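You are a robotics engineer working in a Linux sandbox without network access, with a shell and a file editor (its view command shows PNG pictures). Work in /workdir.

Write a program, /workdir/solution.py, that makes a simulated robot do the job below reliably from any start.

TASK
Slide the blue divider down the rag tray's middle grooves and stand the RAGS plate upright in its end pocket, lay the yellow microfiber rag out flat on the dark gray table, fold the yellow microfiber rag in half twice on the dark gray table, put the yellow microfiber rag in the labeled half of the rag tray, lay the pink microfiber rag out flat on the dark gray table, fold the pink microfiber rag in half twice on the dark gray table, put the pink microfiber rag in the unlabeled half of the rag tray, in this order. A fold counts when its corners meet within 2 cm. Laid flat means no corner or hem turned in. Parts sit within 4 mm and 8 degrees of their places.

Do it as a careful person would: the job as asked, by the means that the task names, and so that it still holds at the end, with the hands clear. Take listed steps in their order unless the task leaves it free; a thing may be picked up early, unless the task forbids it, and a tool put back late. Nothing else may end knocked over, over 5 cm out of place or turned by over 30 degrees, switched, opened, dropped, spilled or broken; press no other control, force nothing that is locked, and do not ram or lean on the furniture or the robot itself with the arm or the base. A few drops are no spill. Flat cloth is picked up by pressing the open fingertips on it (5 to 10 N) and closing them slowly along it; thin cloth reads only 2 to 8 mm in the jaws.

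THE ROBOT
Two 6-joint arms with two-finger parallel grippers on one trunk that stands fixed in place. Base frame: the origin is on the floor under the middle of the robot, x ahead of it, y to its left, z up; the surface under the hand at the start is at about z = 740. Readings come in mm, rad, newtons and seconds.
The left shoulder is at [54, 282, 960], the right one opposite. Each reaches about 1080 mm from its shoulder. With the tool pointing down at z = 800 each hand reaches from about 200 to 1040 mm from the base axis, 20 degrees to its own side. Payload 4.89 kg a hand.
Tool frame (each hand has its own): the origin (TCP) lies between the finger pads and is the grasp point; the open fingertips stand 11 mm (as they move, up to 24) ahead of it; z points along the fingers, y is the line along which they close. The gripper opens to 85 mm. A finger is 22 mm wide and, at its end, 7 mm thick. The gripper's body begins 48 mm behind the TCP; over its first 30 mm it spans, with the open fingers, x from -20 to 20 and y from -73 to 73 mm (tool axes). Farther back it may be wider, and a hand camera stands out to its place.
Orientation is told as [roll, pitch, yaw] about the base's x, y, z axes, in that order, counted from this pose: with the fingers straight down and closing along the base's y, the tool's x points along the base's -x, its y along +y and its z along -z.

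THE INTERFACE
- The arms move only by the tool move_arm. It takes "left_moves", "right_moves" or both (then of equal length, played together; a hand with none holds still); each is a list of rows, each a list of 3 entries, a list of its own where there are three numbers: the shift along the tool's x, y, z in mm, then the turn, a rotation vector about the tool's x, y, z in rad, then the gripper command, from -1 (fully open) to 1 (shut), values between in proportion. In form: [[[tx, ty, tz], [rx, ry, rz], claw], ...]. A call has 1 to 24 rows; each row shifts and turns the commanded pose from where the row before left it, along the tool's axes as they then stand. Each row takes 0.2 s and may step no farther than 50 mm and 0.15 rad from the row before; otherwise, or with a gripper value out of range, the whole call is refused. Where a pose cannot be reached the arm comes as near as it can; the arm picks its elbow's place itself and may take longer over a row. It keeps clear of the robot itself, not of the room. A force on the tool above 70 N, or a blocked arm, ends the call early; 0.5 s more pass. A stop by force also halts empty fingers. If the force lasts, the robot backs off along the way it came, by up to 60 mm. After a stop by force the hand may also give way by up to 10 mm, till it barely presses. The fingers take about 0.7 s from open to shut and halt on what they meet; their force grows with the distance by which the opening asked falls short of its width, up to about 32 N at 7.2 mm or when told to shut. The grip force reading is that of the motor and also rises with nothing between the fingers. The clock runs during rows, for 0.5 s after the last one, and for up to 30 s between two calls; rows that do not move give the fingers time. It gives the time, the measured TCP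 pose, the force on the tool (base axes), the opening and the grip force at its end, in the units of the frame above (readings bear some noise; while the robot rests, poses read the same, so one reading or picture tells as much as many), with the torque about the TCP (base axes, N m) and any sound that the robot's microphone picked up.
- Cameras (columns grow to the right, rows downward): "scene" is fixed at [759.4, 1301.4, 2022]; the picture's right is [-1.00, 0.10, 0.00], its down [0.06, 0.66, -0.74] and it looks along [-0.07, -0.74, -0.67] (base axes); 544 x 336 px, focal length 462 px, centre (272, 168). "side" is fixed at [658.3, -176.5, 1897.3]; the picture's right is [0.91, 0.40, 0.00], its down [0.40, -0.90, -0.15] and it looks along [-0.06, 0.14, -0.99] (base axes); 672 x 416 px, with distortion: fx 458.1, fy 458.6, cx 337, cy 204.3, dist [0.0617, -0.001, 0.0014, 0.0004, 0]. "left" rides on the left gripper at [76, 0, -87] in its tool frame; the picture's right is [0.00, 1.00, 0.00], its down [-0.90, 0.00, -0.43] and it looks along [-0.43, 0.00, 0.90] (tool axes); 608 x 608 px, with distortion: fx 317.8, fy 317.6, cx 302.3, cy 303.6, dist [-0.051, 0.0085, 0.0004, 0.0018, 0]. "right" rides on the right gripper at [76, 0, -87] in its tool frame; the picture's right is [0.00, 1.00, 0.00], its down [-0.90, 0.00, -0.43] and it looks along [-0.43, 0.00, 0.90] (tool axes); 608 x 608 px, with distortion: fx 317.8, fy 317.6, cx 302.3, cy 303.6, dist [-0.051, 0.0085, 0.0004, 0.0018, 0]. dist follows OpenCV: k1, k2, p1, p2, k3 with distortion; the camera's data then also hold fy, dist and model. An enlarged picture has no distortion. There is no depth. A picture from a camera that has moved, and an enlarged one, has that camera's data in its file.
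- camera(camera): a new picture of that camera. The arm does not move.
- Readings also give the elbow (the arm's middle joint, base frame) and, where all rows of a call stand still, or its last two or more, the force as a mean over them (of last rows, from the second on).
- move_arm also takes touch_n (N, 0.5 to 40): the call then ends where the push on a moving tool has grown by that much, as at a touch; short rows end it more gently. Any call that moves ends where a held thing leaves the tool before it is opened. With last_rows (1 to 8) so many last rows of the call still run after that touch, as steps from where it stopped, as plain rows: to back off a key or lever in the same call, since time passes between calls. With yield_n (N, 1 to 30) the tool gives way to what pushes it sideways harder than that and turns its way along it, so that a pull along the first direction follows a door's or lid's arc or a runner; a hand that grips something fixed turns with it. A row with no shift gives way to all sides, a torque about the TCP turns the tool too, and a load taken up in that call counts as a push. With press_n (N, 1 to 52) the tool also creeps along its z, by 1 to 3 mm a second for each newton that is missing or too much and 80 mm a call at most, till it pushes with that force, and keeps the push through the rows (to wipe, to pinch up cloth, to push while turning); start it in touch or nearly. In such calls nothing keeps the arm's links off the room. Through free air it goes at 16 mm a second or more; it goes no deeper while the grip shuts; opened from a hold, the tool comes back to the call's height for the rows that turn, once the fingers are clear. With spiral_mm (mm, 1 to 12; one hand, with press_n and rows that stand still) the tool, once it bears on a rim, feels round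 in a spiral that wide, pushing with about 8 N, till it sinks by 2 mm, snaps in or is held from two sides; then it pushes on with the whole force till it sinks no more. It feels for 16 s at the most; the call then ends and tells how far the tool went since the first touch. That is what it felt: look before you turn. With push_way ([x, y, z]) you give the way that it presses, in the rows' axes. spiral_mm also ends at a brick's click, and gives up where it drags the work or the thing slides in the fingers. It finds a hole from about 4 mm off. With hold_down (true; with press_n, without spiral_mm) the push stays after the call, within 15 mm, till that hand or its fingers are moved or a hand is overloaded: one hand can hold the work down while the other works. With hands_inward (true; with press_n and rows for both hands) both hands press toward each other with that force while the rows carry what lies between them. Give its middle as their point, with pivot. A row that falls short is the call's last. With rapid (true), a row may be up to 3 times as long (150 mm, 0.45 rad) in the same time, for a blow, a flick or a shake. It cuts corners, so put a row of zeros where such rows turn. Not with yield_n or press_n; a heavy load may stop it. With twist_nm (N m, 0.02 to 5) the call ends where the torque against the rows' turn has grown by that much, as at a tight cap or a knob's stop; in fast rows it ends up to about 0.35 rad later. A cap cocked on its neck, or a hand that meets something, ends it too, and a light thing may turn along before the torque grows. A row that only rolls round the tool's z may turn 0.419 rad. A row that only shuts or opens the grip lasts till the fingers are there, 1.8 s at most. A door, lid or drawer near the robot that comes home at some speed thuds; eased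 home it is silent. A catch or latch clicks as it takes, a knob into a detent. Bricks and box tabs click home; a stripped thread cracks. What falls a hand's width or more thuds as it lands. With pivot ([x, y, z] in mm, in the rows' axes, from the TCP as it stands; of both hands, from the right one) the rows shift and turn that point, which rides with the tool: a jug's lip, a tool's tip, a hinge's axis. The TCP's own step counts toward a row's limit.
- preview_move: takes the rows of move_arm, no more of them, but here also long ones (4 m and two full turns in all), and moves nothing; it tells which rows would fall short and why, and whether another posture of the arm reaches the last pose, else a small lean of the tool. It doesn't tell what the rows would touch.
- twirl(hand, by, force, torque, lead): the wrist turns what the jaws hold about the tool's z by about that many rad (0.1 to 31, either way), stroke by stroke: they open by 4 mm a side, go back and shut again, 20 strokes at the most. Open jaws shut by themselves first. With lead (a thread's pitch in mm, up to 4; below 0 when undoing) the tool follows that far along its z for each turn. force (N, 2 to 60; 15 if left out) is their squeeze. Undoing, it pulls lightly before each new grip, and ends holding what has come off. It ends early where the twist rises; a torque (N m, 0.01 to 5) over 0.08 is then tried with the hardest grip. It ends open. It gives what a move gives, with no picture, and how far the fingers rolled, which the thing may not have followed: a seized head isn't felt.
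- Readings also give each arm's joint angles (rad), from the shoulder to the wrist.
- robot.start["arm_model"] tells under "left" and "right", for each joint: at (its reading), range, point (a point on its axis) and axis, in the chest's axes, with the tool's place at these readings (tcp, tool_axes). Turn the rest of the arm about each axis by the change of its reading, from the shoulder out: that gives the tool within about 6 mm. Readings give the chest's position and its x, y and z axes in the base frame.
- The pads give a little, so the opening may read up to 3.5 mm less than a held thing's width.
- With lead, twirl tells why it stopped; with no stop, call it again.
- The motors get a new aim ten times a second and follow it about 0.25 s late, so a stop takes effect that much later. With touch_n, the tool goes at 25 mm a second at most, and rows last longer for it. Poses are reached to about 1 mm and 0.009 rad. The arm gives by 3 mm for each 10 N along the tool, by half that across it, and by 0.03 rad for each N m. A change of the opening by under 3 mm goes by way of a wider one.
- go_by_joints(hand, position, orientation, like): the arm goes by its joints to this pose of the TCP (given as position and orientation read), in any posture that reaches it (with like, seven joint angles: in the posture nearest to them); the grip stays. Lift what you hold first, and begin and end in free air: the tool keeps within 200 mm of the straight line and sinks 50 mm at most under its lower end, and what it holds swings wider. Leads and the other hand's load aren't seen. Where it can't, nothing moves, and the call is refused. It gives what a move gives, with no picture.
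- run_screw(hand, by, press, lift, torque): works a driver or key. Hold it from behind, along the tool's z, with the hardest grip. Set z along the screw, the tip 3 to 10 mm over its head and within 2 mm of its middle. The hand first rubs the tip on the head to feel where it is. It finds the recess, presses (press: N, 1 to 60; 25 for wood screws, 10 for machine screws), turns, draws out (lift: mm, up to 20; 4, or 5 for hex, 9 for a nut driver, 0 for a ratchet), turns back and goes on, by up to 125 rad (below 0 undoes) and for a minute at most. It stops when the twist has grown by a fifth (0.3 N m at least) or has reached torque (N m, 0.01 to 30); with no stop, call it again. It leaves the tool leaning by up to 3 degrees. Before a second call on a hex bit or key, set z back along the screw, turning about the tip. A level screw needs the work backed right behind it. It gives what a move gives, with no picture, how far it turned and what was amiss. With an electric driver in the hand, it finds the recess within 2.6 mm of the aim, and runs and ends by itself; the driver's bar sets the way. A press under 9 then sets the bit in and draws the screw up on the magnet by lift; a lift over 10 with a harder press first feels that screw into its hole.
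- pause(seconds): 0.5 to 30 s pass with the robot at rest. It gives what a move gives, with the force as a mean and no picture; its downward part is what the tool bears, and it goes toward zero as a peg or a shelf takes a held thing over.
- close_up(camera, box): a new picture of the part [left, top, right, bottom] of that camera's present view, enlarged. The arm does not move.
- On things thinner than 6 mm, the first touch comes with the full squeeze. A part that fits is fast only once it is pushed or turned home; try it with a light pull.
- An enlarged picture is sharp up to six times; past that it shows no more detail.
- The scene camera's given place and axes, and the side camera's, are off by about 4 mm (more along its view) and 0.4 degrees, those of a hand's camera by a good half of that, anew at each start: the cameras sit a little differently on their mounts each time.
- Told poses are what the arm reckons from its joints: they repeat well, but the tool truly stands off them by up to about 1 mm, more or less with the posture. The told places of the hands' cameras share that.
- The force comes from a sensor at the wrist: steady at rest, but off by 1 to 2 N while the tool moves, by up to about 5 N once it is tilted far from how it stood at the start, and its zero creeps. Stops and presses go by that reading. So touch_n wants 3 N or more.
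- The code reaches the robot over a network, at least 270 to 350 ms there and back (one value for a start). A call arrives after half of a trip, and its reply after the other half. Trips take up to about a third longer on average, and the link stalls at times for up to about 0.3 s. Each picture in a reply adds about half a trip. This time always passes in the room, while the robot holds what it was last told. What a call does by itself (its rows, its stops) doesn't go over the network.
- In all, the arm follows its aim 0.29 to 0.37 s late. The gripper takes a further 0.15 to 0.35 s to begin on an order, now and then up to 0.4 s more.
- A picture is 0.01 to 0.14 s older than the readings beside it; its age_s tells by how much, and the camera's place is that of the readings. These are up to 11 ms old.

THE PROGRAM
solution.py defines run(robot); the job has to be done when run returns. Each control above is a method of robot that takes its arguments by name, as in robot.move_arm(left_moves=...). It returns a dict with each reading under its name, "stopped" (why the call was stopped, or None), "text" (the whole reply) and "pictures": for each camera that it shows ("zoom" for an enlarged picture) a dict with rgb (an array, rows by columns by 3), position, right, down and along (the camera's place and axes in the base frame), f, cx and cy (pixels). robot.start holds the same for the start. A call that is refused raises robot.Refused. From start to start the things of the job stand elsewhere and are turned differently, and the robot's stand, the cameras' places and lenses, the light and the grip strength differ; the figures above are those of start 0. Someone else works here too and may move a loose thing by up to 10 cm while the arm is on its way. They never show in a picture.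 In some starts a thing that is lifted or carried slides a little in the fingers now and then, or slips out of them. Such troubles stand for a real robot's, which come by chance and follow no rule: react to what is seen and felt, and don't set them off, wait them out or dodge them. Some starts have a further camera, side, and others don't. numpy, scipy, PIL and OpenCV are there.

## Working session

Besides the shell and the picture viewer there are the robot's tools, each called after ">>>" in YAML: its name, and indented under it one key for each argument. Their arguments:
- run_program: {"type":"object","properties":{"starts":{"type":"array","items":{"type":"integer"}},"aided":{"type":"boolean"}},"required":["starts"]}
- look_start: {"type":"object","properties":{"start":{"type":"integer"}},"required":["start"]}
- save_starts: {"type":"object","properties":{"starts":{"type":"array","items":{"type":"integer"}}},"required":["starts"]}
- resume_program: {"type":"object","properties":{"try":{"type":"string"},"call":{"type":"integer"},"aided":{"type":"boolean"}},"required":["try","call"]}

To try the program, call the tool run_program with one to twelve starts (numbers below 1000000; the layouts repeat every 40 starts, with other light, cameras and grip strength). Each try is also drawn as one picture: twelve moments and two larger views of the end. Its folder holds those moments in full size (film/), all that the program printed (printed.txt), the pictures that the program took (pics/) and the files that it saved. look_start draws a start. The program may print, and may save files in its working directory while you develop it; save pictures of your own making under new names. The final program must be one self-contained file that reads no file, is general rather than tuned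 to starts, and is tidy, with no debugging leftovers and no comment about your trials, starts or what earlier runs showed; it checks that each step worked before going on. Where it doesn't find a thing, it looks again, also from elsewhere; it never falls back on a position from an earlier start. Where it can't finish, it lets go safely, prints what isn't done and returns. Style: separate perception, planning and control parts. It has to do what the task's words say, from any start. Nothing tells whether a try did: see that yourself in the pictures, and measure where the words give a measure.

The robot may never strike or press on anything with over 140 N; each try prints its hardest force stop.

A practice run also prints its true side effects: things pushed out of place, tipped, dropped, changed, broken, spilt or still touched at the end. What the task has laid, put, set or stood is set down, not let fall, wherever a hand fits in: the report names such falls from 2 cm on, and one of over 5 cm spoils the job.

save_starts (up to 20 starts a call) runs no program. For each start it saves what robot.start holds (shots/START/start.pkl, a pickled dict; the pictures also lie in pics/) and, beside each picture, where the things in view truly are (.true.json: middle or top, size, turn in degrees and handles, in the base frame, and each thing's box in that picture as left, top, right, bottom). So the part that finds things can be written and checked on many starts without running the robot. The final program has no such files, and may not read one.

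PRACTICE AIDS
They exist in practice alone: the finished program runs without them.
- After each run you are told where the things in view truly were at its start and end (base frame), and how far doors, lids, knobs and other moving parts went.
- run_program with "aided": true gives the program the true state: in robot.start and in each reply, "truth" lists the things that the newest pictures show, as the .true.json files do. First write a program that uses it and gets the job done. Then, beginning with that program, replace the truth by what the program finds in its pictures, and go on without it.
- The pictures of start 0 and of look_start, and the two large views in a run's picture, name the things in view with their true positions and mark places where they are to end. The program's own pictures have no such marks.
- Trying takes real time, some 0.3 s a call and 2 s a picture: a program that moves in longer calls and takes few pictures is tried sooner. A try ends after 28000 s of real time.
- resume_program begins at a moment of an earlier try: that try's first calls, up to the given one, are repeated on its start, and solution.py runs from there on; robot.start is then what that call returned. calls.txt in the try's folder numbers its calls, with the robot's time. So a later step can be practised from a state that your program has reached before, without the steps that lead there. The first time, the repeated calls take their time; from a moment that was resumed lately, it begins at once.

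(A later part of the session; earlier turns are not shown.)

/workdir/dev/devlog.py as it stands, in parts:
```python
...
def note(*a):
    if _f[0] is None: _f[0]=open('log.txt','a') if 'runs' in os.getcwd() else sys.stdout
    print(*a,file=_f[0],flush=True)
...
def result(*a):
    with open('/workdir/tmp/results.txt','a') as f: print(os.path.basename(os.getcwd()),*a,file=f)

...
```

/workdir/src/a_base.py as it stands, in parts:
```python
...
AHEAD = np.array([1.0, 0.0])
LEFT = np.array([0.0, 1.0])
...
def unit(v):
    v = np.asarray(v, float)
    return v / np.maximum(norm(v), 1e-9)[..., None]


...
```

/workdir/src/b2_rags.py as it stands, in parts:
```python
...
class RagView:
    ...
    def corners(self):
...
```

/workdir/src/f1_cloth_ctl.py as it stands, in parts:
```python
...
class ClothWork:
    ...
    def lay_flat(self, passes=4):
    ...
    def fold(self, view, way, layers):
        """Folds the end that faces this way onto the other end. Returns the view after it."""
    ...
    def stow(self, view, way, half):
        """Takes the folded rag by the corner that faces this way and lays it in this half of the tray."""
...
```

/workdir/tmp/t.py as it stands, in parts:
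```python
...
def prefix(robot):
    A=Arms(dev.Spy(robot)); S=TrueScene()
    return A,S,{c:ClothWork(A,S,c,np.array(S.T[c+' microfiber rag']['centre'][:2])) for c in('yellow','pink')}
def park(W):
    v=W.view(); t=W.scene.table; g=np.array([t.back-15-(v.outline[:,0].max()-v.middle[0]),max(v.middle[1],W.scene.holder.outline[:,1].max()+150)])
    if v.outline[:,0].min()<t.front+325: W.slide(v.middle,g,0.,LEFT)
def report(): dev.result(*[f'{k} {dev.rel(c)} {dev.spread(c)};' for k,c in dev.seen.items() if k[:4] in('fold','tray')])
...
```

```bash
cd /workdir; cat src/e_arms.py src/f1_cloth_ctl.py; cat dev/devlog.py dev/head.py dev/t_a.py dev/lg.sh dev/tv.py dev/hv.py dev/fake.py build.py
```

```text
# ---------------------------------------------------------------- control: the arms

class Arms:
    """Plays paths of poses on the robot and keeps its newest readings."""

    def __init__(self, robot):
        self.robot = robot
        self.reading = robot.start
        self.asked = {h: 0.0 if self.width(h) < 12 else min(85.0, self.width(h)) for h in HANDS}

    def width(self, hand):
        return self.reading[hand + "_gripper_width"]

    def force(self, hand):
        return np.array(self.reading[hand + "_ft_force"])

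    def pose(self, hand):
        axes = Rotation.from_euler("xyz", self.reading[hand + "_orientation"]).as_matrix() @ TOOL_DOWN
        point = np.array(self.reading[hand + "_position"], float)
        return unwound(hand, Pose(point, *yaw_and_lean(axes), self.asked[hand]))

    def aim(self, hand):
        """The commanded pose: the measured one, less what the arm gives to a load."""
        pose, force = self.pose(hand), self.force(hand)
        if norm(force) < 4:
            return pose
        return pose.but(point=pose.point - pose.axes @ ([0.15, 0.15, 0.3] * (force @ pose.axes)))

    def aims(self):
        return {h: self.aim(h) for h in HANDS}

    @staticmethod
    def _rows(hands, poses):
        return {h + "_moves": [
            [((b[h].point - a[h].point) @ a[h].axes).tolist(),
             Rotation.from_matrix(a[h].axes.T @ b[h].axes).as_rotvec().tolist(),
             float(np.clip(1 - b[h].opening / 42.5, -1, 1))] for a, b in zip(poses, poses[1:])] for h in hands}

    def move(self, paths, speed=220, **options):
        """Plays the paths. Returns None if they were played to their ends, else what ended them."""
        rapid = {"rapid": True} if speed > 240 else {}
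        starts = self.aims()
        poses = [starts, *steps(starts, paths, speed / 5, 0.33 if rapid else 0.135)]
        for first in range(0, len(poses) - 1, 24):
            part = poses[first:first + 25]
            self.reading = self.robot.move_arm(**self._rows(paths, part), **rapid, **options)
            why = self.reading["stopped"] or "".join(re.findall(r".*out of reach.*", self.reading["text"]))
            row = re.search(r"row (\d+)", why)
            last = part[min(int(row[1]), len(part) - 1)] if row else part[-1]
            self.asked.update({h: last[h].opening for h in paths})
            dev.moved(self, paths, len(part) - 1, why, options)  #dev
            if why:
                return why
        return None

    def allows(self, paths):
        """Whether the robot itself sees these paths as free of its own body and its joints' ends."""
        starts = self.aims()
        poses = [starts, *steps(starts, paths, 600, 1.5)]
        reply = self.robot.preview_move(**self._rows(paths, poses[:25]))
        return "fall short" not in reply["text"]

    def look(self, camera, box=None):
        if box is None:
            return Picture(self.robot.camera(camera=camera)["pictures"][camera])
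        return Picture(self.robot.close_up(camera=camera, box=[int(round(b)) for b in box])["pictures"]["zoom"])

    def must(self, paths, **options):
        why = self.move(paths, **options)
        if why:
            raise Trouble(why)

    def rise(self, hands, by):
        """Lifts empty hands off what they touch."""
        goals = {h: [self.aim(h).raised(by)] for h in hands}
        if "left the tool" in (self.move(goals) or ""):
            self.move(goals)

    def go(self, goals):
        """Takes empty hands to their goals through free air. A hand with no goal stays, or else makes room."""
        starts = self.aims()
        for idle in (lambda h: starts[h].above(TRAVEL_Z), rest_pose):
            for paths in ways_through_air(starts, {h: goals.get(h) or idle(h) for h in HANDS}):
                if passable(starts, paths):
                    return self.must(paths, speed=420)
        raise Trouble("no clear way for the arms")


# ---------------------------------------------------------------- control: cloth

def each(things, pick):
    return {h: pick(thing) for h, thing in things.items()}


class ClothWork:
    """The hands' work on one rag."""

    def __init__(self, arms, scene, colour, middle):
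        self.arms, self.scene, self.colour, self.middle = arms, scene, colour, middle

    def view(self):
        """Looks at the rag from right above, wherever it has got to."""
        for _ in range(3):
            over = self.middle
            self.arms.go({"left": held_at("left", over + [5, 0], 290, 0.0, opening=85),
                          "right": held_at("right", [min(over[0] - 50, 600), over[1] - 350], 270, 0.0, opening=85)})
            wide = self.arms.look("left")
            outline = rag_outline(wide, self.colour, over, 400, 2.0)
            if outline is None:
                raise Trouble("rag lost")
            self.middle = (outline.min(0) + outline.max(0)) / 2
            if norm(self.middle - over) < 75:
                break
        margin = outline + 22 * unit(outline - self.middle)
        view = RagView(self.arms.look("left", wide.box_round(at_height(margin, TABLE_Z))), self.colour, self.middle)
        dev.keep(dev.caller() + '_' + self.colour[0].upper(), self.colour)  #dev
        return view

    def holds(self, hands):
        return all(self.arms.width(h) > 0.8 for h in hands)

    def check_hold(self, hands):
        if not self.holds(hands):
            raise Trouble("the fingers hold nothing")

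    def slide(self, start, goal, swing, line):
        """Shifts and turns the rag with open fingertips pressed on it. Wide turns are made well within the table."""
        arms, places = self.arms, (start, self.scene.spot if abs(swing) > 0.35 else start, goal)
        path = next(filter(None, (slide_path("left", places, swing, turned(line, slew))
                                  for slew in (0, 0.8, -0.8, 1.6))), None)
        if path is None:
            raise Trouble("the rag is out of reach")
        arms.go({"left": path[0].raised(70)})
        arms.must({"left": path[:1]})
        arms.must({"left": [path[0].but(rows=5)]}, press_n=6)
        sunk = arms.aim("left").point[2] - path[0].point[2]
        arms.move({"left": [pose.raised(sunk) for pose in path[1:]]}, speed=130, press_n=6)
        arms.rise(["left"], 70)
        self.middle = goal + turned(self.middle - start, swing)

    def to_edge(self, view, way, locate, target):
        """Slides the rag till the end that now faces this way juts out over the table's edge, round the target.

        locate(view, way) tells the way in which that end truly faces, and its corners. Returns the last view."""
        for _ in range(5):
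            way, ends = locate(view, way)
            middle, swing = ends.mean(0), wrap(np.pi - heading(way))
            dev.note('to_edge', ends - target, round(swing, 2))  #dev
            if abs(ends[:, 0] - target[0]).max() < 8 and abs(middle[1] - target[1]) < 25 and abs(swing) < 0.2:
                return view
            start = middle - way * min(125, (middle - view.middle) @ way)
            narrow = norm(ends[0] - ends[-1]) < 200
            self.slide(start, target + turned(start - middle, swing), swing, way if narrow else across(way))
            view, way = self.view(), turned(way, swing)
        raise Trouble("the rag does not come to the table's edge")

    def pinch(self, pinches):
        arms = self.arms
        arms.go(each(pinches, lambda p: p.pose(70)))
        arms.must(each(pinches, lambda p: [p.pose(6)]))
        arms.must(each(pinches, lambda p: [p.pose(6, rows=4), *(p.pose(6, s) for s in np.linspace(0, 1, 7)[1:])]),
                  press_n=9)
        self.check_hold(pinches)

    def plan(self, grips, then):
        clamps = plan_clamps(grips, self.scene.blocks, then)
        if clamps is None:
            raise Trouble("the rag's end is out of reach")
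        dev.note('clamps', *[np.round([*c.tips, *c[1:]], 2).tolist() for c in clamps.values()])  #dev
        return clamps

    def clamp(self, clamps, layers):
        paths = each(clamps, lambda c: c.path(layers))
        self.arms.go({h: paths[h][0] if h in paths else rest_pose(h) for h in HANDS})
        self.arms.must(each(paths, lambda p: p[1:]), speed=150)
        self.check_hold(clamps)

    def stretch(self):
        """Draws the hands apart till the hanging rag is taut. Returns each hand's y, eased off a little."""
        arms, y = self.arms, self.scene.spot[1]
        arms.move({h: [pose.but(point=pose.point + [0, y + SIDE[h] * 150 - pose.tips[1], 0], rows=12)]
                   for h, pose in arms.aims().items()}, touch_n=4)
        dev.note('span', round(arms.pose("left").tips[1] - arms.pose("right").tips[1]))  #dev
        return {h: arms.pose(h).tips[1] - SIDE[h] * 4 for h in HANDS}

    def spread_by_corners(self, view, side):
        """Pinches the two corners of a side, lets the rag hang by them and draws it onto the table."""
        arms, scene, front, y = self.arms, self.scene, self.scene.table.front, self.scene.spot[1]
        for _ in range(3):
            swing = -heading(side.outward)
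            plan = abs(swing) < 1 and plan_corner_pinches(side, front, y, scene.blocks)
            if plan:
                break
            self.slide(view.middle, scene.spot - [20, 0], swing, LEFT)
            view = self.view()
            side = best_side(view, AHEAD)
        else:
            raise Trouble("the rag's corners are out of reach")
        self.pinch(each(plan, lambda p: p[0]))
        arms.must({h: [pinch.pose(80, 1), pinched_spread(h, front, y + SIDE[h] * 85, yaw)[0]]
                   for h, (pinch, yaw) in plan.items()})
        paths = {h: pinched_spread(h, front, at, plan[h][1])[1:] for h, at in self.stretch().items()}
        arms.must(paths, speed=180)
        self.middle = np.array([front + 155, y])
        arms.move(each(paths, lambda p: [tips_at(p[-1].tips, height, p[-1].yaw, p[-1].lean, 36, rows)
                                         for height, rows in ((8, 3), (8, 1), (70, 1))]))

    def spread_from_edge(self, view, side):
        """Clamps the two corners of a side at the table's edge, lets the rag hang and draws it onto the table."""
        arms, scene, front = self.arms, self.scene, self.scene.table.front

        def locate(seen, way):
            ends = seen.ends_facing(way)
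            ends[:, 0] -= 0.2 * np.maximum(front - ends[:, 0], 0)
            return across(unit(ends[1] - ends[0])), ends

        view = self.to_edge(view, side.outward, locate, np.array([front - OVERHANG, scene.spot[1]]))
        grips = {}
        for hand, end in zip(("right", "left"), view.ends_facing(-AHEAD)):
            tips = np.array([front + 3, end[1] - SIDE[hand] * GRIP_INSET])
            hem = view.outline[abs(view.outline[:, 1] - tips[1]) < 3, 0].min()
            grips[hand] = tips, np.clip(3 + 1.2 * (front - hem), 20, 36)
        clamps = self.plan(grips, lambda hand, clamp: clamped_spread(clamp, front, clamp.tips[1]))
        self.clamp(clamps, 1)
        arms.must({h: c.lift(120)[:2] + clamped_spread(c, front, c.tips[1] - SIDE[h] * 6)[0][:1]
                   for h, c in clamps.items()})
        paths = {h: clamped_spread(clamps[h], front, at) for h, at in self.stretch().items()}
        arms.must(each(paths, lambda p: p[0][1:]), speed=180)
        self.middle = np.array([front + 155, scene.spot[1]])
        arms.move(each(paths, lambda p: p[1]), speed=150)

    def lay_flat(self, passes=4):
        for _ in range(passes):
            view = self.view()
            if view.is_flat():
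                return view
            side = best_side(view, -AHEAD)
            if view.area > 0.55 * RAG_SIDE ** 2 and side.bulge < 40 and norm(side.chord) > 220:
                self.spread_from_edge(view, side)
            else:
                self.spread_by_corners(view, best_side(view, AHEAD, 0.1))
        raise Trouble("the rag does not come to lie flat")

    def fold(self, view, way, layers):
        """Folds the end that faces this way onto the other end. Returns the view after it."""
        arms, scene, front = self.arms, self.scene, self.scene.table.front
        lengths = side_lengths(view.frame(way))[[0, 2], None]

        def locate(seen, way):
            frame = seen.frame(way)
            ways = unit(frame[[0, 3]] - frame[[1, 2]])
            return unit(ways.sum(0)), frame[[1, 2]] + ways * lengths

        view = self.to_edge(view, way, locate, np.array([front - OVERHANG, scene.spot[1]]))
        near, far = locate(view, -AHEAD)[1], view.frame()[[1, 2]]
        inset = GRIP_INSET / norm(far[1] - far[0])
        shares = {"right": inset, "left": 1 - inset} if layers == 1 else {"right" if front < 470 else "left": 0.5}
        grips, ends = {}, {}
        for hand, share in shares.items():
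            hem, goal = (right + (left - right) * share for right, left in (near, far))
            along = unit(goal - hem)
            bite = (front + 3 - hem[0]) / along[0]
            grips[hand] = hem + along * bite, bite
            ends[hand] = goal - along * (bite + dev.opt.get('excess', (0, 4, 18))[layers])
        clamps = self.plan(grips, lambda hand, clamp: fold_paths(clamp, ends[hand], layers))
        paths = {h: fold_paths(clamp, ends[h], layers) for h, clamp in clamps.items()}
        self.clamp(clamps, layers)
        arms.must(each(paths, lambda p: p[0]), speed=110)
        self.check_hold(clamps)
        for k in range(4 * dev.opt.get('film', 0)):  #dev
            arms.look('right', [154, 250, 454, 550]); dev.keep('rel'); arms.move(each(paths, lambda p: p[1][k:k + 1]), speed=150); paths = paths if k < 3 else each(paths, lambda p: [0, p[1][-1:]])  #dev
        arms.move(each(paths, lambda p: p[1]), speed=150)
        self.middle = view.middle + AHEAD * lengths.mean() / 4
        view = self.view()
        dev.note('folded', side_lengths(view.frame()), view.missing(view.frame()))  #dev
        return view

    def stow(self, view, way, half):
        """Takes the folded rag by the corner that faces this way and lays it in this half of the tray."""
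        arms, scene, front = self.arms, self.scene, self.scene.table.front

        def diagonal(seen, way):
            near, _, far, _ = seen.frame(turned(way, -np.pi / 4))
            return far, near - far

        length = norm(diagonal(view, way)[1])

        def locate(seen, way):
            far, along = diagonal(seen, way)
            return unit(along), (far + unit(along) * length)[None]

        view = self.to_edge(view, way, locate, np.array([front - 34, min(scene.spot[1], 100)]))
        way, (corner,) = locate(view, -AHEAD)
        bite = (front + 3 - corner[0]) / -way[0]
        middle = scene.half_middle(half)
        for way in sorted(direction(scene.tray.angle + np.pi / 4 + np.arange(4) * np.pi / 2), key=lambda w: w[0]):
            clamps = plan_clamps({"right": (corner + AHEAD * bite, bite)}, (),
                                 lambda hand, clamp: stow_paths(hand, clamp, middle, way, length))
            if clamps:
                break
        else:
            raise Trouble("the tray is out of reach")
        carry, lay, leave = stow_paths("right", clamps["right"], middle, way, length)
        self.clamp(clamps, 4)
        arms.must({"right": carry}, speed=150)
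        self.check_hold(["right"])
        arms.must({"right": lay}, speed=90)
        arms.move({"right": leave})
        arms.go({"right": held_at("right", middle + [5, 0], 250, 0.0, opening=85)})
        arms.look("right", [150, 50, 450, 350])
        dev.keep('tray_' + self.colour[0].upper(), self.colour)  #dev
import os,re,time,pickle,cv2,sys,numpy as np
n=int(re.search(r'start(\d+)',os.getcwd()).group(1)) if 'start' in os.getcwd() else 0
var=n//40; opt={}; seen={}; truth={}; _f=[None]; count=[0]; robot=None
np.set_printoptions(precision=1,suppress=True,linewidth=200)
def note(*a):
    if _f[0] is None: _f[0]=open('log.txt','a') if 'runs' in os.getcwd() else sys.stdout
    print(*a,file=_f[0],flush=True)
def moved(arms,paths,rows,why,options):
    r=arms.reading; f=sys._getframe(2)
    while f.f_code.co_name in('move','must','go','rise'): f=f.f_back
    ex=[l for l in r['text'].split('\n') if not re.match(r'(left_|right_|chest|clock|left joints|right joints|stops so far|hardest press)',l)]
    note(f"[{r['clock']:.1f} #{robot.calls}] {f.f_code.co_name}:{f.f_lineno} n={rows}",*options,*[f"{h[0]} {np.round(r[h+'_position']).astype(int).tolist()} F{r[h+'_ft_force']} w{r[h+'_gripper_width']}" for h in paths],*[e[:170] for e in ex])
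class Spy:
    def __init__(s,r):
        global robot
        s.r=r; s.start=r.start; s.Refused=r.Refused; s.calls=0; robot=s; truth.update({t['name']:t for t in r.start.get('truth',[])})
    def __getattr__(s,k):
        def call(**kw):
            s.calls+=1; out=getattr(s.r,k)(**kw); truth.update({t['name']:t for t in out.get('truth',[])})
            if out.get('pictures'): s.pic=list(out['pictures'].values())[0]
            return out
        return call
def keep(name,colour=None):
    count[0]+=1; nm=f'{count[0]:02d}_{name}'
    pickle.dump((robot.pic,dict(truth)),open(nm+'.pkl','wb')); cv2.imwrite(nm+'.jpg',robot.pic['rgb'][...,::-1])
    t=truth.get(f'{colour} microfiber rag')
    if t:
        oc=seen[name]=np.array(t['own_corners']); d=np.linalg.norm(oc[:,None]-oc[None],axis=-1)
        note('TOP',n,nm,t['lies_open'],int(t['top_z']),str(oc.astype(int).tolist()).replace(' ',''),'sides',[int(d[i,i-1]) for i in range(4)],'max',int(d.max()))
    else: note('TOP',n,nm)
def snap(arms,name,colour='yellow',hands=('left','right')):
    p=np.mean([arms.pose(h).point for h in hands],0); P=arms.look.__func__.__globals__['Picture']
    sc=P((robot.start if 'scene' in robot.start.get('pictures',{}) else scene_start())['pictures']['scene']); arms.look('scene',sc.box_round([p+d for d in([0,0,30],[0,0,-170],[120,0,0],[-120,0,0],[0,140,-80],[0,-140,-80])])); keep(name,colour)
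def layout(): return {t['name']:t for t in pickle.load(open(f'/workdir/shots/{n%40}/truth.pkl','rb'))}
def ticket(name='/workdir/tmp/ticket'):
    import fcntl
    with open(name,'r+') as f:
        fcntl.flock(f,fcntl.LOCK_EX); k=int(f.read() or 0); f.seek(0); f.write(str(k+1)); f.truncate()
    return k
def scene_start(): return pickle.load(open(f'/workdir/shots/{n%40}/start.pkl','rb'))
def corners(colour='yellow'): return np.array(truth[f'{colour} microfiber rag']['own_corners'])
def result(*a):
    with open('/workdir/tmp/results.txt','a') as f: print(os.path.basename(os.getcwd()),*a,file=f)

def cached(run,name):
    import glob
    return pickle.load(open(glob.glob(f'/workdir/runs/{run}/*_{name}.pkl')[0],'rb'))
def spread(c): return int(np.linalg.norm(c[:,None]-c[None],axis=-1).max())
def rel(c): return str((c-c.mean(0)).round().astype(int).tolist()).replace(' ','')

def caller(): return sys._getframe(2).f_code.co_name.replace('_','')[:10]

import types
class TrueScene:
    def __init__(s):
        T=s.T=dev.layout(); tab=np.array(T['dark gray table']['top']); s.table=types.SimpleNamespace(front=tab[0]-300,back=tab[0]+300,left=tab[1]+615,right=tab[1]-615)
        dv=T['tray divider']; tr=T['rag tray']
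        s.tray=Block(np.array(tr['centre'][:2]),np.radians(tr['yaw']),np.array([196,393,50.])); s.holder=Block((np.array(dv['centre'])+T['label plate']['centre'])[:2]/2,np.radians(dv['yaw']),np.array([210,75,dev.opt.get("holder",64.)]))
        s.blocks=[s.tray,s.holder]; s.spot=work_spot(s.table,s.blocks)
    def half_middle(s,half): return np.array(s.T[half+' half of the rag tray']['top'][:2])
def prefix(robot):
    A=Arms(dev.Spy(robot)); S=TrueScene()
    return A,S,{c:ClothWork(A,S,c,np.array(S.T[c+' microfiber rag']['centre'][:2])) for c in('yellow','pink')}
def park(W):
    v=W.view(); t=W.scene.table; g=np.array([t.back-15-(v.outline[:,0].max()-v.middle[0]),max(v.middle[1],W.scene.holder.outline[:,1].max()+150)])
    if v.outline[:,0].min()<t.front+325: W.slide(v.middle,g,0.,LEFT)
def report(): dev.result(*[f'{k} {dev.rel(c)} {dev.spread(c)};' for k,c in dev.seen.items() if k[:4] in('fold','tray')])
def run(robot):
    A,S,W=prefix(robot); W=W['yellow']; W.middle=np.array([600,92.])
    dev.opt['film']=1
    try:
        v=W.view(); v=W.fold(v,-AHEAD,1); dev.seen['fold1']=dev.seen['fold_Y']; v=W.fold(v,LEFT,2); W.stow(v,unit([1,1]),'labeled')
    except Trouble as e: dev.note('TROUBLE',e)
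    report()
#!/bin/bash
# short log: drop routine move lines that ended normally
grep -vE "^\[[0-9.]+ #[0-9]+\] (view|slide):[0-9]+ n=[0-9]+( press_n)? [lr] [^a-z]*w[0-9.]+( [lr] [^a-z]*w[0-9.]+)?$" "$1" | grep -v "slide.*left the tool" | cut -c1-${2:-200}
import sys,glob,pickle,types,numpy as np,cv2
sys.path.insert(0,'/workdir'); sys.path.insert(0,'/workdir/dev')
from mont import mont
def load():
    g={}; s=''.join(open(f).read() for f in sorted(glob.glob('/workdir/src/[a-f]*.py')))
    import devlog; g['dev']=devlog; exec(compile(s,'src','exec'),g); return types.SimpleNamespace(**g)
L=load()
def topview(f,half=215,grain=1.0,colour='yellow',marks=True):
    pic,tr=pickle.load(open(f,'rb'))[:2]; t=tr[f'{colour} microfiber rag']; oc=np.array(t['own_corners'])
    P=L.Picture(pic); T=L.TopView(P,np.array(t['centre'][:2]),half,grain=grain); im=T.rgb[...,::-1].copy()
    if marks:
        for k,c in enumerate(oc):
            p=T.pixel(P.on_level(P.pixels(c),742)).astype(int); cv2.circle(im,tuple(map(int,p)),7,(0,0,255),1); cv2.putText(im,f'{int(c[2]-740)}',tuple(map(int,p+[8,-8])),0,.4,(255,255,255),1)
    return im
if __name__=='__main__':
    fs=sys.argv[2:]; mont([topview(f) for f in fs],int(sys.argv[1]),'/workdir/v/a.png',.9,[f.split('runs/')[-1][:-4] for f in fs])
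import sys,glob,re; sys.path.insert(0,'/workdir/dev'); from tv import *
def draw(f,half=190,grain=1.0):
    pic,tr=pickle.load(open(f,'rb'))[:2]; P=L.Picture(pic); b=f.split('/')[-1]
    c='pink' if ('pink' in b or '_P' in b) else 'yellow'; t=tr[f'{c} microfiber rag']
    v=L.RagView(P,c,np.array(t['centre'][:2])); T=L.TopView(P,v.middle,half,grain=grain); im=T.rgb[...,::-1].copy(); px=lambda p:tuple(map(int,T.pixel(p)))
    n=L.across(L.unit(np.roll(v.outline,-3,0)-np.roll(v.outline,3,0)))
    for p,h in zip((v.outline-4*n)[::2],v.hem[::2]): cv2.circle(im,px(p),1,(int(255*(1-h)),int(255*h),0),-1)
    for q in t['own_corners']: cv2.circle(im,px(P.on_level(P.pixels(q),742)),8,(0,0,255),1)
    for k in v.corners(): cv2.putText(im,f'{k.trust:.2f}'[1:],px(k.point-k.inward*14+[-4,10]),0,.42,(255,255,255),1)
    S=v.sides()
    if S: cv2.line(im,px(S[0].first.point),px(S[0].second.point),(255,255,255),1); cv2.putText(im,' '.join(f'{s.trust:.2f}' for s in S[:3])+f' a={v.area/294**2:.2f}',(4,im.shape[0]-6),0,.45,(0,255,255),1)
    return im
if __name__=='__main__':
    fs=sys.argv[3:]; mont([draw(f,int(sys.argv[2]),int(sys.argv[2])/160) for f in fs],int(sys.argv[1]),'/workdir/v/a.png',1,[f.split('runs/')[-1][:-4] for f in fs])
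"kinematic stand-in for the robot, to shake out coding slips"
import numpy as np,pickle
from scipy.spatial.transform import Rotation as Rot
R0=np.diag([-1.,1,-1])
class Fake:
    Refused=RuntimeError
    def __init__(s,n,pics):
        s.start=pickle.load(open(f'/workdir/shots/{n}/start.pkl','rb')); s.r=dict(s.start); s.pics=pics
    def move_arm(s,**kw):
        r=s.r=dict(s.r,text='',stopped=None,pictures={})
        for h in('left','right'):
            rows=kw.get(h+'_moves')
            if not rows: continue
            assert len(rows)<=24
            p=np.array(r[h+'_position']); R=Rot.from_euler('xyz',r[h+'_orientation']).as_matrix()@R0; k=3 if kw.get('rapid') else 1
            for t,w,c in rows:
                assert np.linalg.norm(t)<=50*k and np.linalg.norm(w)<=.15*k,(t,w)
                p=p+R@t; R=R@Rot.from_rotvec(w).as_matrix()
            r[h+'_position']=p.tolist(); r[h+'_orientation']=Rot.from_matrix(R@R0).as_euler('xyz').tolist(); r[h+'_gripper_width']=round(max(3,42.5*(1-c)),1)
        r['clock']+=.2*len(rows or kw.get('left_moves'))+.85
        return r
    def close_up(s,camera,box): return s.pics(camera)
    def preview_move(s,**kw): return {'text':'every row is in reach'}
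import sys,glob,re
final='final' in sys.argv; tail=[a for a in sys.argv[1:] if a.endswith('.py')]
files=sorted(glob.glob('/workdir/src/[a-f]*.py'))+(tail or sorted(glob.glob('/workdir/src/g*.py')))
s=''.join(open(f).read() for f in files)
if final: s=''.join(l for l in s.splitlines(True) if not l.rstrip().endswith('#dev'))
else: s=s.replace('\nTABLE_Z = ',"import sys; sys.path.insert(0,'/workdir/dev'); import devlog as dev\nTABLE_Z = ",1)
open('/workdir/solution.py','w').write(s); compile(s,'solution.py','exec'); print(len(s.splitlines()),'lines')
```

```bash
cd /workdir; cat > dev/t_b.py <<'EOF'
def run(robot):
    A,S,WW=prefix(robot); W=WW['yellow']
    try:
        park(WW['pink'])
        v=W.lay_flat(); dev.seen['flat']=dev.corners()
        v=W.fold(v,-AHEAD,1); dev.seen['fold1']=dev.seen['fold_Y']; v=W.fold(v,LEFT,2); W.stow(v,unit([1,1]),'labeled')
    except Trouble as e: dev.note('TROUBLE',e); dev.result('TROUBLE',e)
    report()
EOF
cat dev/head.py dev/t_b.py > tmp/t.py; python3 build.py tmp/t.py; : > tmp/results.txt
```

```text
1071 lines
```

>>> run_program:
  starts: [0,1,2,3,4,5,6,7,8,9,10,11]
  aided: true

```text
start 0: the program ran to its end; ended at 150 s after 79 calls; force stops 0; side effects: none; picture: runs/033_start0/film.png
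truly, at the start (base frame, mm): rag tray middle [617.0, -273.0, 765.0], turned -9.0 degrees; tray divider middle [838.0, 7.0, 775.0], turned -99.0 degrees; label plate middle [794.0, 13.0, 775.0], turned -99.0 degrees; yellow microfiber rag middle [556.0, 321.0, 761.0], its own corners [[596.0, 382.0, 741.0], [510.0, 313.0, 748.0], [464.0, 215.0, 741.0], [642.0, 342.0, 744.0]], 31% lying open; dark gray table top [700.0, -5.0, 740.0], turned -90.0 degrees; labeled half of the rag tray top [602.0, -363.0, 743.0], turned -9.0 degrees; pink microfiber rag middle [807.0, 263.0, 764.0], its own corners [[825.0, 380.0, 741.0], [810.0, 277.0, 741.0], [911.0, 203.0, 761.0], [759.0, 257.0, 741.0]], 27% lying open; unlabeled half of the rag tray top [634.0, -174.0, 743.0], turned -9.0 degrees; divider holder middle [816.0, 10.0, 754.0], turned -99.0 degrees
truly, at the end (base frame, mm): rag tray middle [617.0, -273.0, 765.0], turned -9.0 degrees; tray divider middle [838.0, 7.0, 775.0], turned -99.0 degrees; label plate middle [794.0, 13.0, 775.0], turned -99.0 degrees; yellow microfiber rag middle [450.0, 104.0, 715.0], its own corners [[548.0, -65.0, 741.0], [400.0, -19.0, 602.0], [387.0, 267.0, 648.0], [583.0, 221.0, 741.0]], 63% lying open; dark gray table top [700.0, -5.0, 740.0], turned -90.0 degrees; labeled half of the rag tray top [602.0, -363.0, 743.0], turned -9.0 degrees; pink microfiber rag middle [868.0, 263.0, 755.0], its own corners [[898.0, 391.0, 741.0], [872.0, 276.0, 741.0], [970.0, 188.0, 741.0], [764.0, 239.0, 741.0]], 30% lying open; unlabeled half of the rag tray top [634.0, -174.0, 743.0], turned -9.0 degrees; divider holder middle [816.0, 10.0, 754.0], turned -99.0 degrees

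start 1: the program ran to its end; ended at 175 s after 81 calls; force stops 0; side effects: none; picture: runs/033_start1/film.png
truly, at the start (base frame, mm): rag tray middle [753.0, -412.0, 765.0], turned -83.0 degrees; tray divider middle [877.0, -129.0, 775.0], turned -71.0 degrees; label plate middle [836.0, -143.0, 775.0], turned -71.0 degrees; yellow microfiber rag middle [533.0, 157.0, 759.0], its own corners [[533.0, 233.0, 741.0], [498.0, 135.0, 743.0], [546.0, 9.0, 741.0], [589.0, 225.0, 743.0]], 30% lying open; dark gray table top [700.0, -105.0, 740.0], turned -90.0 degrees; labeled half of the rag tray top [662.0, -423.0, 743.0], turned -83.0 degrees; pink microfiber rag middle [757.0, 266.0, 761.0], its own corners [[822.0, 342.0, 741.0], [768.0, 272.0, 741.0], [840.0, 173.0, 741.0], [665.0, 192.0, 745.0]], 26% lying open; unlabeled half of the rag tray top [853.0, -400.0, 743.0], turned -83.0 degrees
truly, at the end (base frame, mm): rag tray middle [753.0, -412.0, 765.0], turned -83.0 degrees; tray divider middle [877.0, -129.0, 775.0], turned -71.0 degrees; label plate middle [836.0, -143.0, 775.0], turned -71.0 degrees; yellow microfiber rag middle [510.0, 41.0, 744.0], its own corners [[415.0, 31.0, 750.0], [409.0, 47.0, 741.0], [409.0, 42.0, 741.0], [434.0, 32.0, 744.0]], 27% lying open; dark gray table top [700.0, -105.0, 740.0], turned -90.0 degrees; labeled half of the rag tray top [662.0, -423.0, 743.0], turned -83.0 degrees; pink microfiber rag middle [903.0, 267.0, 753.0], its own corners [[962.0, 348.0, 741.0], [922.0, 263.0, 741.0], [943.0, 136.0, 741.0], [802.0, 194.0, 746.0]], 27% lying open; unlabeled half of the rag tray top [853.0, -400.0, 743.0], turned -83.0 degrees

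start 2: the program ran to its end; ended at 93 s after 56 calls; force stops 0; side effects: none; picture: runs/033_start2/film.png
truly, at the start (base frame, mm): rag tray middle [715.0, -385.0, 765.0], turned -33.0 degrees; tray divider middle [869.0, -21.0, 775.0], turned -83.0 degrees; label plate middle [825.0, -26.0, 775.0], turned -83.0 degrees; yellow microfiber rag middle [539.0, 327.0, 760.0], its own corners [[536.0, 416.0, 741.0], [493.0, 324.0, 741.0], [516.0, 176.0, 741.0], [589.0, 387.0, 742.0]], 30% lying open; dark gray table top [700.0, -5.0, 740.0], turned -90.0 degrees; labeled half of the rag tray top [665.0, -462.0, 743.0], turned -33.0 degrees; pink microfiber rag middle [835.0, 343.0, 762.0], its own corners [[784.0, 451.0, 741.0], [821.0, 342.0, 741.0], [956.0, 310.0, 745.0], [775.0, 317.0, 741.0]], 24% lying open; unlabeled half of the rag tray top [769.0, -300.0, 743.0], turned -33.0 degrees
truly, at the end (base frame, mm): rag tray middle [715.0, -385.0, 765.0], turned -33.0 degrees; tray divider middle [869.0, -21.0, 775.0], turned -83.0 degrees; label plate middle [825.0, -26.0, 775.0], turned -83.0 degrees; yellow microfiber rag middle [454.0, 37.0, 717.0], its own corners [[394.0, 192.0, 634.0], [408.0, -96.0, 626.0], [568.0, -109.0, 741.0], [578.0, 173.0, 741.0]], 62% lying open; dark gray table top [700.0, -5.0, 740.0], turned -90.0 degrees; labeled half of the rag tray top [665.0, -462.0, 743.0], turned -33.0 degrees; pink microfiber rag middle [835.0, 343.0, 762.0], its own corners [[784.0, 451.0, 741.0], [821.0, 342.0, 741.0], [956.0, 310.0, 745.0], [775.0, 317.0, 741.0]], 24% lying open; unlabeled half of the rag tray top [769.0, -300.0, 743.0], turned -33.0 degrees

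start 3: the program ran to its end; ended at 101 s after 61 calls; force stops 0; side effects: none; picture: runs/033_start3/film.png
truly, at the start (base frame, mm): rag tray middle [766.0, -413.0, 765.0], turned 83.0 degrees; tray divider middle [908.0, -7.0, 775.0], turned -86.0 degrees; label plate middle [864.0, -10.0, 775.0], turned -86.0 degrees; yellow microfiber rag middle [617.0, 240.0, 758.0], its own corners [[654.0, 318.0, 741.0], [562.0, 261.0, 741.0], [574.0, 95.0, 741.0], [688.0, 288.0, 741.0]], 31% lying open; dark gray table top [800.0, -55.0, 740.0], turned -90.0 degrees; labeled half of the rag tray top [856.0, -424.0, 743.0], turned 83.0 degrees; pink microfiber rag middle [847.0, 234.0, 764.0], its own corners [[825.0, 339.0, 741.0], [861.0, 236.0, 741.0], [950.0, 196.0, 741.0], [761.0, 220.0, 741.0]], 23% lying open; unlabeled half of the rag tray top [666.0, -400.0, 743.0], turned 83.0 degrees; divider holder middle [886.0, -8.0, 754.0], turned -86.0 degrees
truly, at the end (base frame, mm): rag tray middle [766.0, -413.0, 765.0], turned 83.0 degrees; tray divider middle [908.0, -7.0, 775.0], turned -86.0 degrees; label plate middle [864.0, -10.0, 775.0], turned -86.0 degrees; yellow microfiber rag middle [564.0, 33.0, 723.0], its own corners [[490.0, 196.0, 660.0], [506.0, -90.0, 638.0], [679.0, -123.0, 741.0], [702.0, 156.0, 741.0]], 68% lying open; dark gray table top [800.0, -55.0, 740.0], turned -90.0 degrees; labeled half of the rag tray top [856.0, -424.0, 743.0], turned 83.0 degrees; pink microfiber rag middle [978.0, 247.0, 755.0], its own corners [[934.0, 369.0, 741.0], [973.0, 250.0, 741.0], [1081.0, 204.0, 741.0], [881.0, 216.0, 742.0]], 28% lying open; unlabeled half of the rag tray top [666.0, -400.0, 743.0], turned 83.0 degrees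; divider holder middle [886.0, -8.0, 754.0], turned -86.0 degrees

start 4: the program ran to its end; ended at 100 s after 62 calls; force stops 0; side effects: none; picture: runs/033_start4/film.png
truly, at the start (base frame, mm): rag tray middle [746.0, -334.0, 765.0], turned 108.0 degrees; tray divider middle [850.0, -38.0, 775.0], turned -55.0 degrees; label plate middle [814.0, -63.0, 775.0], turned -55.0 degrees; yellow microfiber rag middle [589.0, 303.0, 757.0], its own corners [[563.0, 397.0, 741.0], [544.0, 294.0, 741.0], [637.0, 156.0, 741.0], [626.0, 370.0, 743.0]], 33% lying open; dark gray table top [750.0, -5.0, 740.0], turned -90.0 degrees; labeled half of the rag tray top [833.0, -306.0, 743.0], turned 108.0 degrees; pink microfiber rag middle [841.0, 272.0, 763.0], its own corners [[866.0, 374.0, 741.0], [850.0, 279.0, 741.0], [960.0, 200.0, 741.0], [782.0, 244.0, 741.0]], 29% lying open; unlabeled half of the rag tray top [651.0, -366.0, 743.0], turned 108.0 degrees; divider holder middle [832.0, -50.0, 754.0], turned -55.0 degrees
truly, at the end (base frame, mm): rag tray middle [746.0, -334.0, 765.0], turned 108.0 degrees; tray divider middle [850.0, -38.0, 775.0], turned -55.0 degrees; label plate middle [814.0, -63.0, 775.0], turned -55.0 degrees; yellow microfiber rag middle [531.0, 190.0, 731.0], its own corners [[439.0, 363.0, 698.0], [455.0, 77.0, 652.0], [642.0, 27.0, 742.0], [687.0, 303.0, 741.0]], 77% lying open; dark gray table top [750.0, -5.0, 740.0], turned -90.0 degrees; labeled half of the rag tray top [833.0, -306.0, 743.0], turned 108.0 degrees; pink microfiber rag middle [907.0, 275.0, 756.0], its own corners [[947.0, 375.0, 741.0], [919.0, 279.0, 741.0], [1020.0, 180.0, 741.0], [796.0, 239.0, 746.0]], 34% lying open;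 unlabeled half of the rag tray top [651.0, -366.0, 743.0], turned 108.0 degrees; divider holder middle [832.0, -50.0, 754.0], turned -55.0 degrees

start 5: the program ran to its end; ended at 103 s after 61 calls; force stops 0; side effects: none; picture: runs/033_start5/film.png
truly, at the start (base frame, mm): rag tray middle [577.0, -434.0, 765.0], turned -10.0 degrees; tray divider middle [821.0, -219.0, 775.0], turned -91.0 degrees; label plate middle [777.0, -218.0, 775.0], turned -91.0 degrees; yellow microfiber rag middle [505.0, 171.0, 756.0], its own corners [[546.0, 241.0, 741.0], [463.0, 176.0, 763.0], [439.0, 50.0, 743.0], [585.0, 208.0, 742.0]], 29% lying open; dark gray table top [700.0, -155.0, 740.0], turned -90.0 degrees; labeled half of the rag tray top [562.0, -524.0, 743.0], turned -10.0 degrees; pink microfiber rag middle [788.0, 116.0, 763.0], its own corners [[846.0, 201.0, 741.0], [790.0, 142.0, 741.0], [868.0, 11.0, 754.0], [722.0, 134.0, 741.0]], 30% lying open; unlabeled half of the rag tray top [594.0, -335.0, 743.0], turned -10.0 degrees; divider holder middle [799.0, -219.0, 754.0], turned -91.0 degrees
truly, at the end (base frame, mm): rag tray middle [577.0, -434.0, 765.0], turned -10.0 degrees; tray divider middle [821.0, -219.0, 775.0], turned -91.0 degrees; label plate middle [777.0, -218.0, 775.0], turned -91.0 degrees; yellow microfiber rag middle [487.0, 27.0, 733.0], its own corners [[386.0, 195.0, 703.0], [390.0, -92.0, 660.0], [604.0, -128.0, 743.0], [645.0, 146.0, 744.0]], 79% lying open; dark gray table top [700.0, -155.0, 740.0], turned -90.0 degrees; labeled half of the rag tray top [562.0, -524.0, 743.0], turned -10.0 degrees; pink microfiber rag middle [899.0, 118.0, 757.0], its own corners [[954.0, 222.0, 741.0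], [900.0, 147.0, 741.0], [977.0, 3.0, 747.0], [829.0, 133.0, 741.0]], 32% lying open; unlabeled half of the rag tray top [594.0, -335.0, 743.0], turned -10.0 degrees; divider holder middle [799.0, -219.0, 754.0], turned -91.0 degrees

start 6: the program ran to its end; ended at 25 s after 14 calls; force stops 0; side effects: yellow rag is still touched; picture: runs/033_start6/film.png
truly, at the start (base frame, mm): rag tray middle [792.0, -442.0, 765.0], turned -18.0 degrees; tray divider middle [850.0, -96.0, 775.0], turned -122.0 degrees; label plate middle [813.0, -73.0, 775.0], turned -122.0 degrees; yellow microfiber rag middle [725.0, 274.0, 767.0], its own corners [[769.0, 344.0, 741.0], [685.0, 264.0, 746.0], [668.0, 153.0, 741.0], [768.0, 310.0, 741.0]], 26% lying open; dark gray table top [850.0, -55.0, 740.0], turned -90.0 degrees; labeled half of the rag tray top [764.0, -529.0, 743.0], turned -18.0 degrees; pink microfiber rag middle [923.0, 236.0, 764.0], its own corners [[948.0, 333.0, 741.0], [936.0, 232.0, 741.0], [1002.0, 152.0, 741.0], [837.0, 180.0, 743.0]], 23% lying open; unlabeled half of the rag tray top [822.0, -346.0, 743.0], turned -18.0 degrees; divider holder middle [832.0, -84.0, 754.0], turned -122.0 degrees
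truly, at the end (base frame, mm): rag tray middle [792.0, -442.0, 765.0], turned -18.0 degrees; tray divider middle [850.0, -96.0, 775.0], turned -122.0 degrees; label plate middle [813.0, -73.0, 775.0], turned -122.0 degrees; yellow microfiber rag middle [742.0, 281.0, 760.0], its own corners [[770.0, 331.0, 741.0], [676.0, 270.0, 755.0], [711.0, 166.0, 740.0], [812.0, 309.0, 741.0]], 33% lying open; dark gray table top [850.0, -55.0, 740.0], turned -90.0 degrees; labeled half of the rag tray top [764.0, -529.0, 743.0], turned -18.0 degrees; pink microfiber rag middle [1047.0, 239.0, 754.0], its own corners [[1013.0, 330.0, 742.0], [1063.0, 233.0, 741.0], [1119.0, 142.0, 741.0], [955.0, 185.0, 742.0]], 24% lying open; unlabeled half of the rag tray top [822.0, -346.0, 743.0], turned -18.0 degrees; divider holder middle [832.0, -84.0, 754.0], turned -122.0 degrees

start 7: the program ran to its end; ended at 98 s after 61 calls; force stops 0; side effects: none; picture: runs/033_start7/film.png
truly, at the start (base frame, mm): rag tray middle [670.0, -326.0, 765.0], turned -56.0 degrees; tray divider middle [763.0, -8.0, 775.0], turned -95.0 degrees; label plate middle [720.0, -4.0, 775.0], turned -95.0 degrees; yellow microfiber rag middle [534.0, 355.0, 759.0], its own corners [[542.0, 440.0, 741.0], [491.0, 356.0, 741.0], [503.0, 211.0, 741.0], [614.0, 416.0, 743.0]], 32% lying open; dark gray table top [650.0, 45.0, 740.0], turned -90.0 degrees; labeled half of the rag tray top [594.0, -377.0, 743.0], turned -56.0 degrees; pink microfiber rag middle [739.0, 392.0, 760.0], its own corners [[748.0, 521.0, 741.0], [730.0, 417.0, 741.0], [839.0, 326.0, 767.0], [669.0, 376.0, 741.0]], 28% lying open; unlabeled half of the rag tray top [753.0, -270.0, 743.0], turned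 -56.0 degrees; divider holder middle [741.0, -6.0, 754.0], turned -95.0 degrees
truly, at the end (base frame, mm): rag tray middle [670.0, -326.0, 765.0], turned -56.0 degrees; tray divider middle [763.0, -8.0, 775.0], turned -95.0 degrees; label plate middle [720.0, -4.0, 775.0], turned -95.0 degrees; yellow microfiber rag middle [409.0, 35.0, 721.0], its own corners [[343.0, 192.0, 646.0], [355.0, -95.0, 634.0], [524.0, -112.0, 741.0], [540.0, 168.0, 741.0]], 67% lying open; dark gray table top [650.0, 45.0, 740.0], turned -90.0 degrees; labeled half of the rag tray top [594.0, -377.0, 743.0], turned -56.0 degrees; pink microfiber rag middle [817.0, 389.0, 751.0], its own corners [[841.0, 528.0, 741.0], [802.0, 414.0, 741.0], [916.0, 317.0, 748.0], [724.0, 330.0, 742.0]], 30% lying open; unlabeled half of the rag tray top [753.0, -270.0, 743.0], turned -56.0 degrees; divider holder middle [741.0, -6.0, 754.0], turned -95.0 degrees

start 8: the program ran to its end; ended at 30 s after 13 calls; force stops 0; side effects: none; picture: runs/033_start8/film.png
truly, at the start (base frame, mm): rag tray middle [769.0, -401.0, 765.0], turned -98.0 degrees; tray divider middle [829.0, -33.0, 775.0], turned -110.0 degrees; label plate middle [787.0, -18.0, 775.0], turned -110.0 degrees; yellow microfiber rag middle [686.0, 245.0, 761.0], its own corners [[711.0, 330.0, 741.0], [652.0, 240.0, 747.0], [613.0, 119.0, 741.0], [762.0, 282.0, 742.0]], 30% lying open; dark gray table top [800.0, -55.0, 740.0], turned -90.0 degrees; labeled half of the rag tray top [679.0, -389.0, 743.0], turned -98.0 degrees; pink microfiber rag middle [926.0, 251.0, 761.0], its own corners [[928.0, 360.0, 741.0], [925.0, 275.0, 741.0], [1038.0, 178.0, 741.0], [832.0, 189.0, 743.0]], 28%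 lying open; unlabeled half of the rag tray top [869.0, -415.0, 743.0], turned -98.0 degrees
truly, at the end (base frame, mm): rag tray middle [769.0, -401.0, 765.0], turned -98.0 degrees; tray divider middle [829.0, -33.0, 775.0], turned -110.0 degrees; label plate middle [787.0, -18.0, 775.0], turned -110.0 degrees; yellow microfiber rag middle [667.0, 255.0, 741.0], its own corners [[527.0, 410.0, 748.0], [519.0, 120.0, 741.0], [806.0, 109.0, 741.0], [793.0, 371.0, 741.0]], 98% lying open; dark gray table top [800.0, -55.0, 740.0], turned -90.0 degrees; labeled half of the rag tray top [679.0, -389.0, 743.0], turned -98.0 degrees; pink microfiber rag middle [926.0, 251.0, 761.0], its own corners [[928.0, 360.0, 741.0], [925.0, 275.0, 741.0], [1038.0, 178.0, 741.0], [832.0, 189.0, 743.0]], 28% lying open; unlabeled half of the rag tray top [869.0, -415.0, 743.0], turned -98.0 degrees; divider holder middle [808.0, -25.0, 754.0], turned -110.0 degrees

start 9: the program ran to its end; ended at 100 s after 61 calls; force stops 0; side effects: none; picture: runs/033_start9/film.png
truly, at the start (base frame, mm): rag tray middle [669.0, -468.0, 765.0], turned -10.0 degrees; tray divider middle [738.0, -119.0, 775.0], turned -75.0 degrees; label plate middle [695.0, -131.0, 775.0], turned -75.0 degrees; yellow microfiber rag middle [529.0, 298.0, 756.0], its own corners [[520.0, 374.0, 741.0], [487.0, 282.0, 741.0], [580.0, 147.0, 741.0], [563.0, 379.0, 742.0]], 33% lying open; dark gray table top [650.0, -55.0, 740.0], turned -90.0 degrees; labeled half of the rag tray top [654.0, -558.0, 743.0], turned -10.0 degrees; pink microfiber rag middle [746.0, 198.0, 762.0], its own corners [[785.0, 298.0, 741.0], [743.0, 197.0, 741.0], [828.0, 130.0, 741.0], [640.0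, 183.0, 743.0]], 26% lying open; unlabeled half of the rag tray top [685.0, -369.0, 743.0], turned -10.0 degrees; divider holder middle [717.0, -125.0, 754.0], turned -75.0 degrees
truly, at the end (base frame, mm): rag tray middle [669.0, -468.0, 765.0], turned -10.0 degrees; tray divider middle [738.0, -119.0, 775.0], turned -75.0 degrees; label plate middle [695.0, -131.0, 775.0], turned -75.0 degrees; yellow microfiber rag middle [410.0, 139.0, 721.0], its own corners [[348.0, 294.0, 643.0], [355.0, 5.0, 639.0], [528.0, -8.0, 741.0], [530.0, 264.0, 752.0]], 66% lying open; dark gray table top [650.0, -55.0, 740.0], turned -90.0 degrees; labeled half of the rag tray top [654.0, -558.0, 743.0], turned -10.0 degrees; pink microfiber rag middle [850.0, 197.0, 755.0], its own corners [[873.0, 322.0, 741.0], [849.0, 194.0, 741.0], [932.0, 125.0, 745.0], [735.0, 180.0, 743.0]], 29% lying open; unlabeled half of the rag tray top [685.0, -369.0, 743.0], turned -10.0 degrees; divider holder middle [717.0, -125.0, 754.0], turned -75.0 degrees

start 10: the program ran to its end; ended at 102 s after 61 calls; force stops 0; side effects: none; picture: runs/033_start10/film.png
truly, at the start (base frame, mm): rag tray middle [723.0, -376.0, 765.0], turned 5.0 degrees; tray divider middle [957.0, -251.0, 775.0], turned -114.0 degrees; label plate middle [917.0, -233.0, 775.0], turned -114.0 degrees; yellow microfiber rag middle [704.0, 215.0, 760.0], its own corners [[717.0, 301.0, 741.0], [674.0, 205.0, 741.0], [678.0, 98.0, 754.0], [763.0, 289.0, 741.0]], 29% lying open; dark gray table top [850.0, -105.0, 740.0], turned -90.0 degrees; labeled half of the rag tray top [731.0, -467.0, 743.0], turned 5.0 degrees; pink microfiber rag middle [927.0, 273.0, 761.0], its own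 corners [[877.0, 375.0, 741.0], [915.0, 268.0, 741.0], [1039.0, 235.0, 741.0], [862.0, 240.0, 741.0]], 25% lying open; unlabeled half of the rag tray top [714.0, -276.0, 743.0], turned 5.0 degrees; divider holder middle [937.0, -242.0, 754.0], turned -114.0 degrees
truly, at the end (base frame, mm): rag tray middle [723.0, -376.0, 765.0], turned 5.0 degrees; tray divider middle [957.0, -251.0, 775.0], turned -114.0 degrees; label plate middle [917.0, -233.0, 775.0], turned -114.0 degrees; yellow microfiber rag middle [617.0, 30.0, 726.0], its own corners [[539.0, 196.0, 673.0], [536.0, -84.0, 635.0], [725.0, -115.0, 744.0], [756.0, 140.0, 745.0]], 69% lying open; dark gray table top [850.0, -105.0, 740.0], turned -90.0 degrees; labeled half of the rag tray top [731.0, -467.0, 743.0], turned 5.0 degrees; pink microfiber rag middle [995.0, 276.0, 754.0], its own corners [[971.0, 434.0, 743.0], [944.0, 270.0, 741.0], [1121.0, 253.0, 741.0], [942.0, 198.0, 742.0]], 36% lying open; unlabeled half of the rag tray top [714.0, -276.0, 743.0], turned 5.0 degrees; divider holder middle [937.0, -242.0, 754.0], turned -114.0 degrees

start 11: the program ran to its end; ended at 112 s after 61 calls; force stops 0; side effects: none; picture: runs/033_start11/film.png
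truly, at the start (base frame, mm): rag tray middle [617.0, -420.0, 765.0], turned 71.0 degrees; tray divider middle [739.0, -38.0, 775.0], turned -89.0 degrees; label plate middle [695.0, -38.0, 775.0], turned -89.0 degrees; yellow microfiber rag middle [460.0, 293.0, 761.0], its own corners [[497.0, 359.0, 741.0], [416.0, 307.0, 741.0], [405.0, 154.0, 741.0], [534.0, 340.0, 741.0]], 29% lying open; dark gray table top [650.0, -55.0, 740.0], turned -90.0 degrees; labeled half of the rag tray top [703.0, -449.0, 743.0], turned 71.0 degrees; pink microfiber rag middle [716.0, 227.0, 764.0], its own corners [[681.0, 354.0, 741.0], [710.0, 241.0, 741.0], [831.0, 200.0, 741.0], [670.0, 201.0, 741.0]], 24% lying open; unlabeled half of the rag tray top [522.0, -387.0, 743.0], turned 71.0 degrees
truly, at the end (base frame, mm): rag tray middle [617.0, -420.0, 765.0], turned 71.0 degrees; tray divider middle [739.0, -38.0, 775.0], turned -89.0 degrees; label plate middle [695.0, -38.0, 775.0], turned -89.0 degrees; yellow microfiber rag middle [434.0, 266.0, 733.0], its own corners [[332.0, 439.0, 711.0], [335.0, 156.0, 652.0], [535.0, 144.0, 741.0], [592.0, 369.0, 741.0]], 76% lying open; dark gray table top [650.0, -55.0, 740.0], turned -90.0 degrees; labeled half of the rag tray top [703.0, -449.0, 743.0], turned 71.0 degrees; pink microfiber rag middle [786.0, 228.0, 753.0], its own corners [[723.0, 358.0, 741.0], [722.0, 238.0, 741.0], [934.0, 206.0, 741.0], [766.0, 164.0, 741.0]], 31% lying open; unlabeled half of the rag tray top [522.0, -387.0, 743.0], turned 71.0 degrees; divider holder middle [717.0, -38.0, 754.0], turned -89.0 degrees
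```

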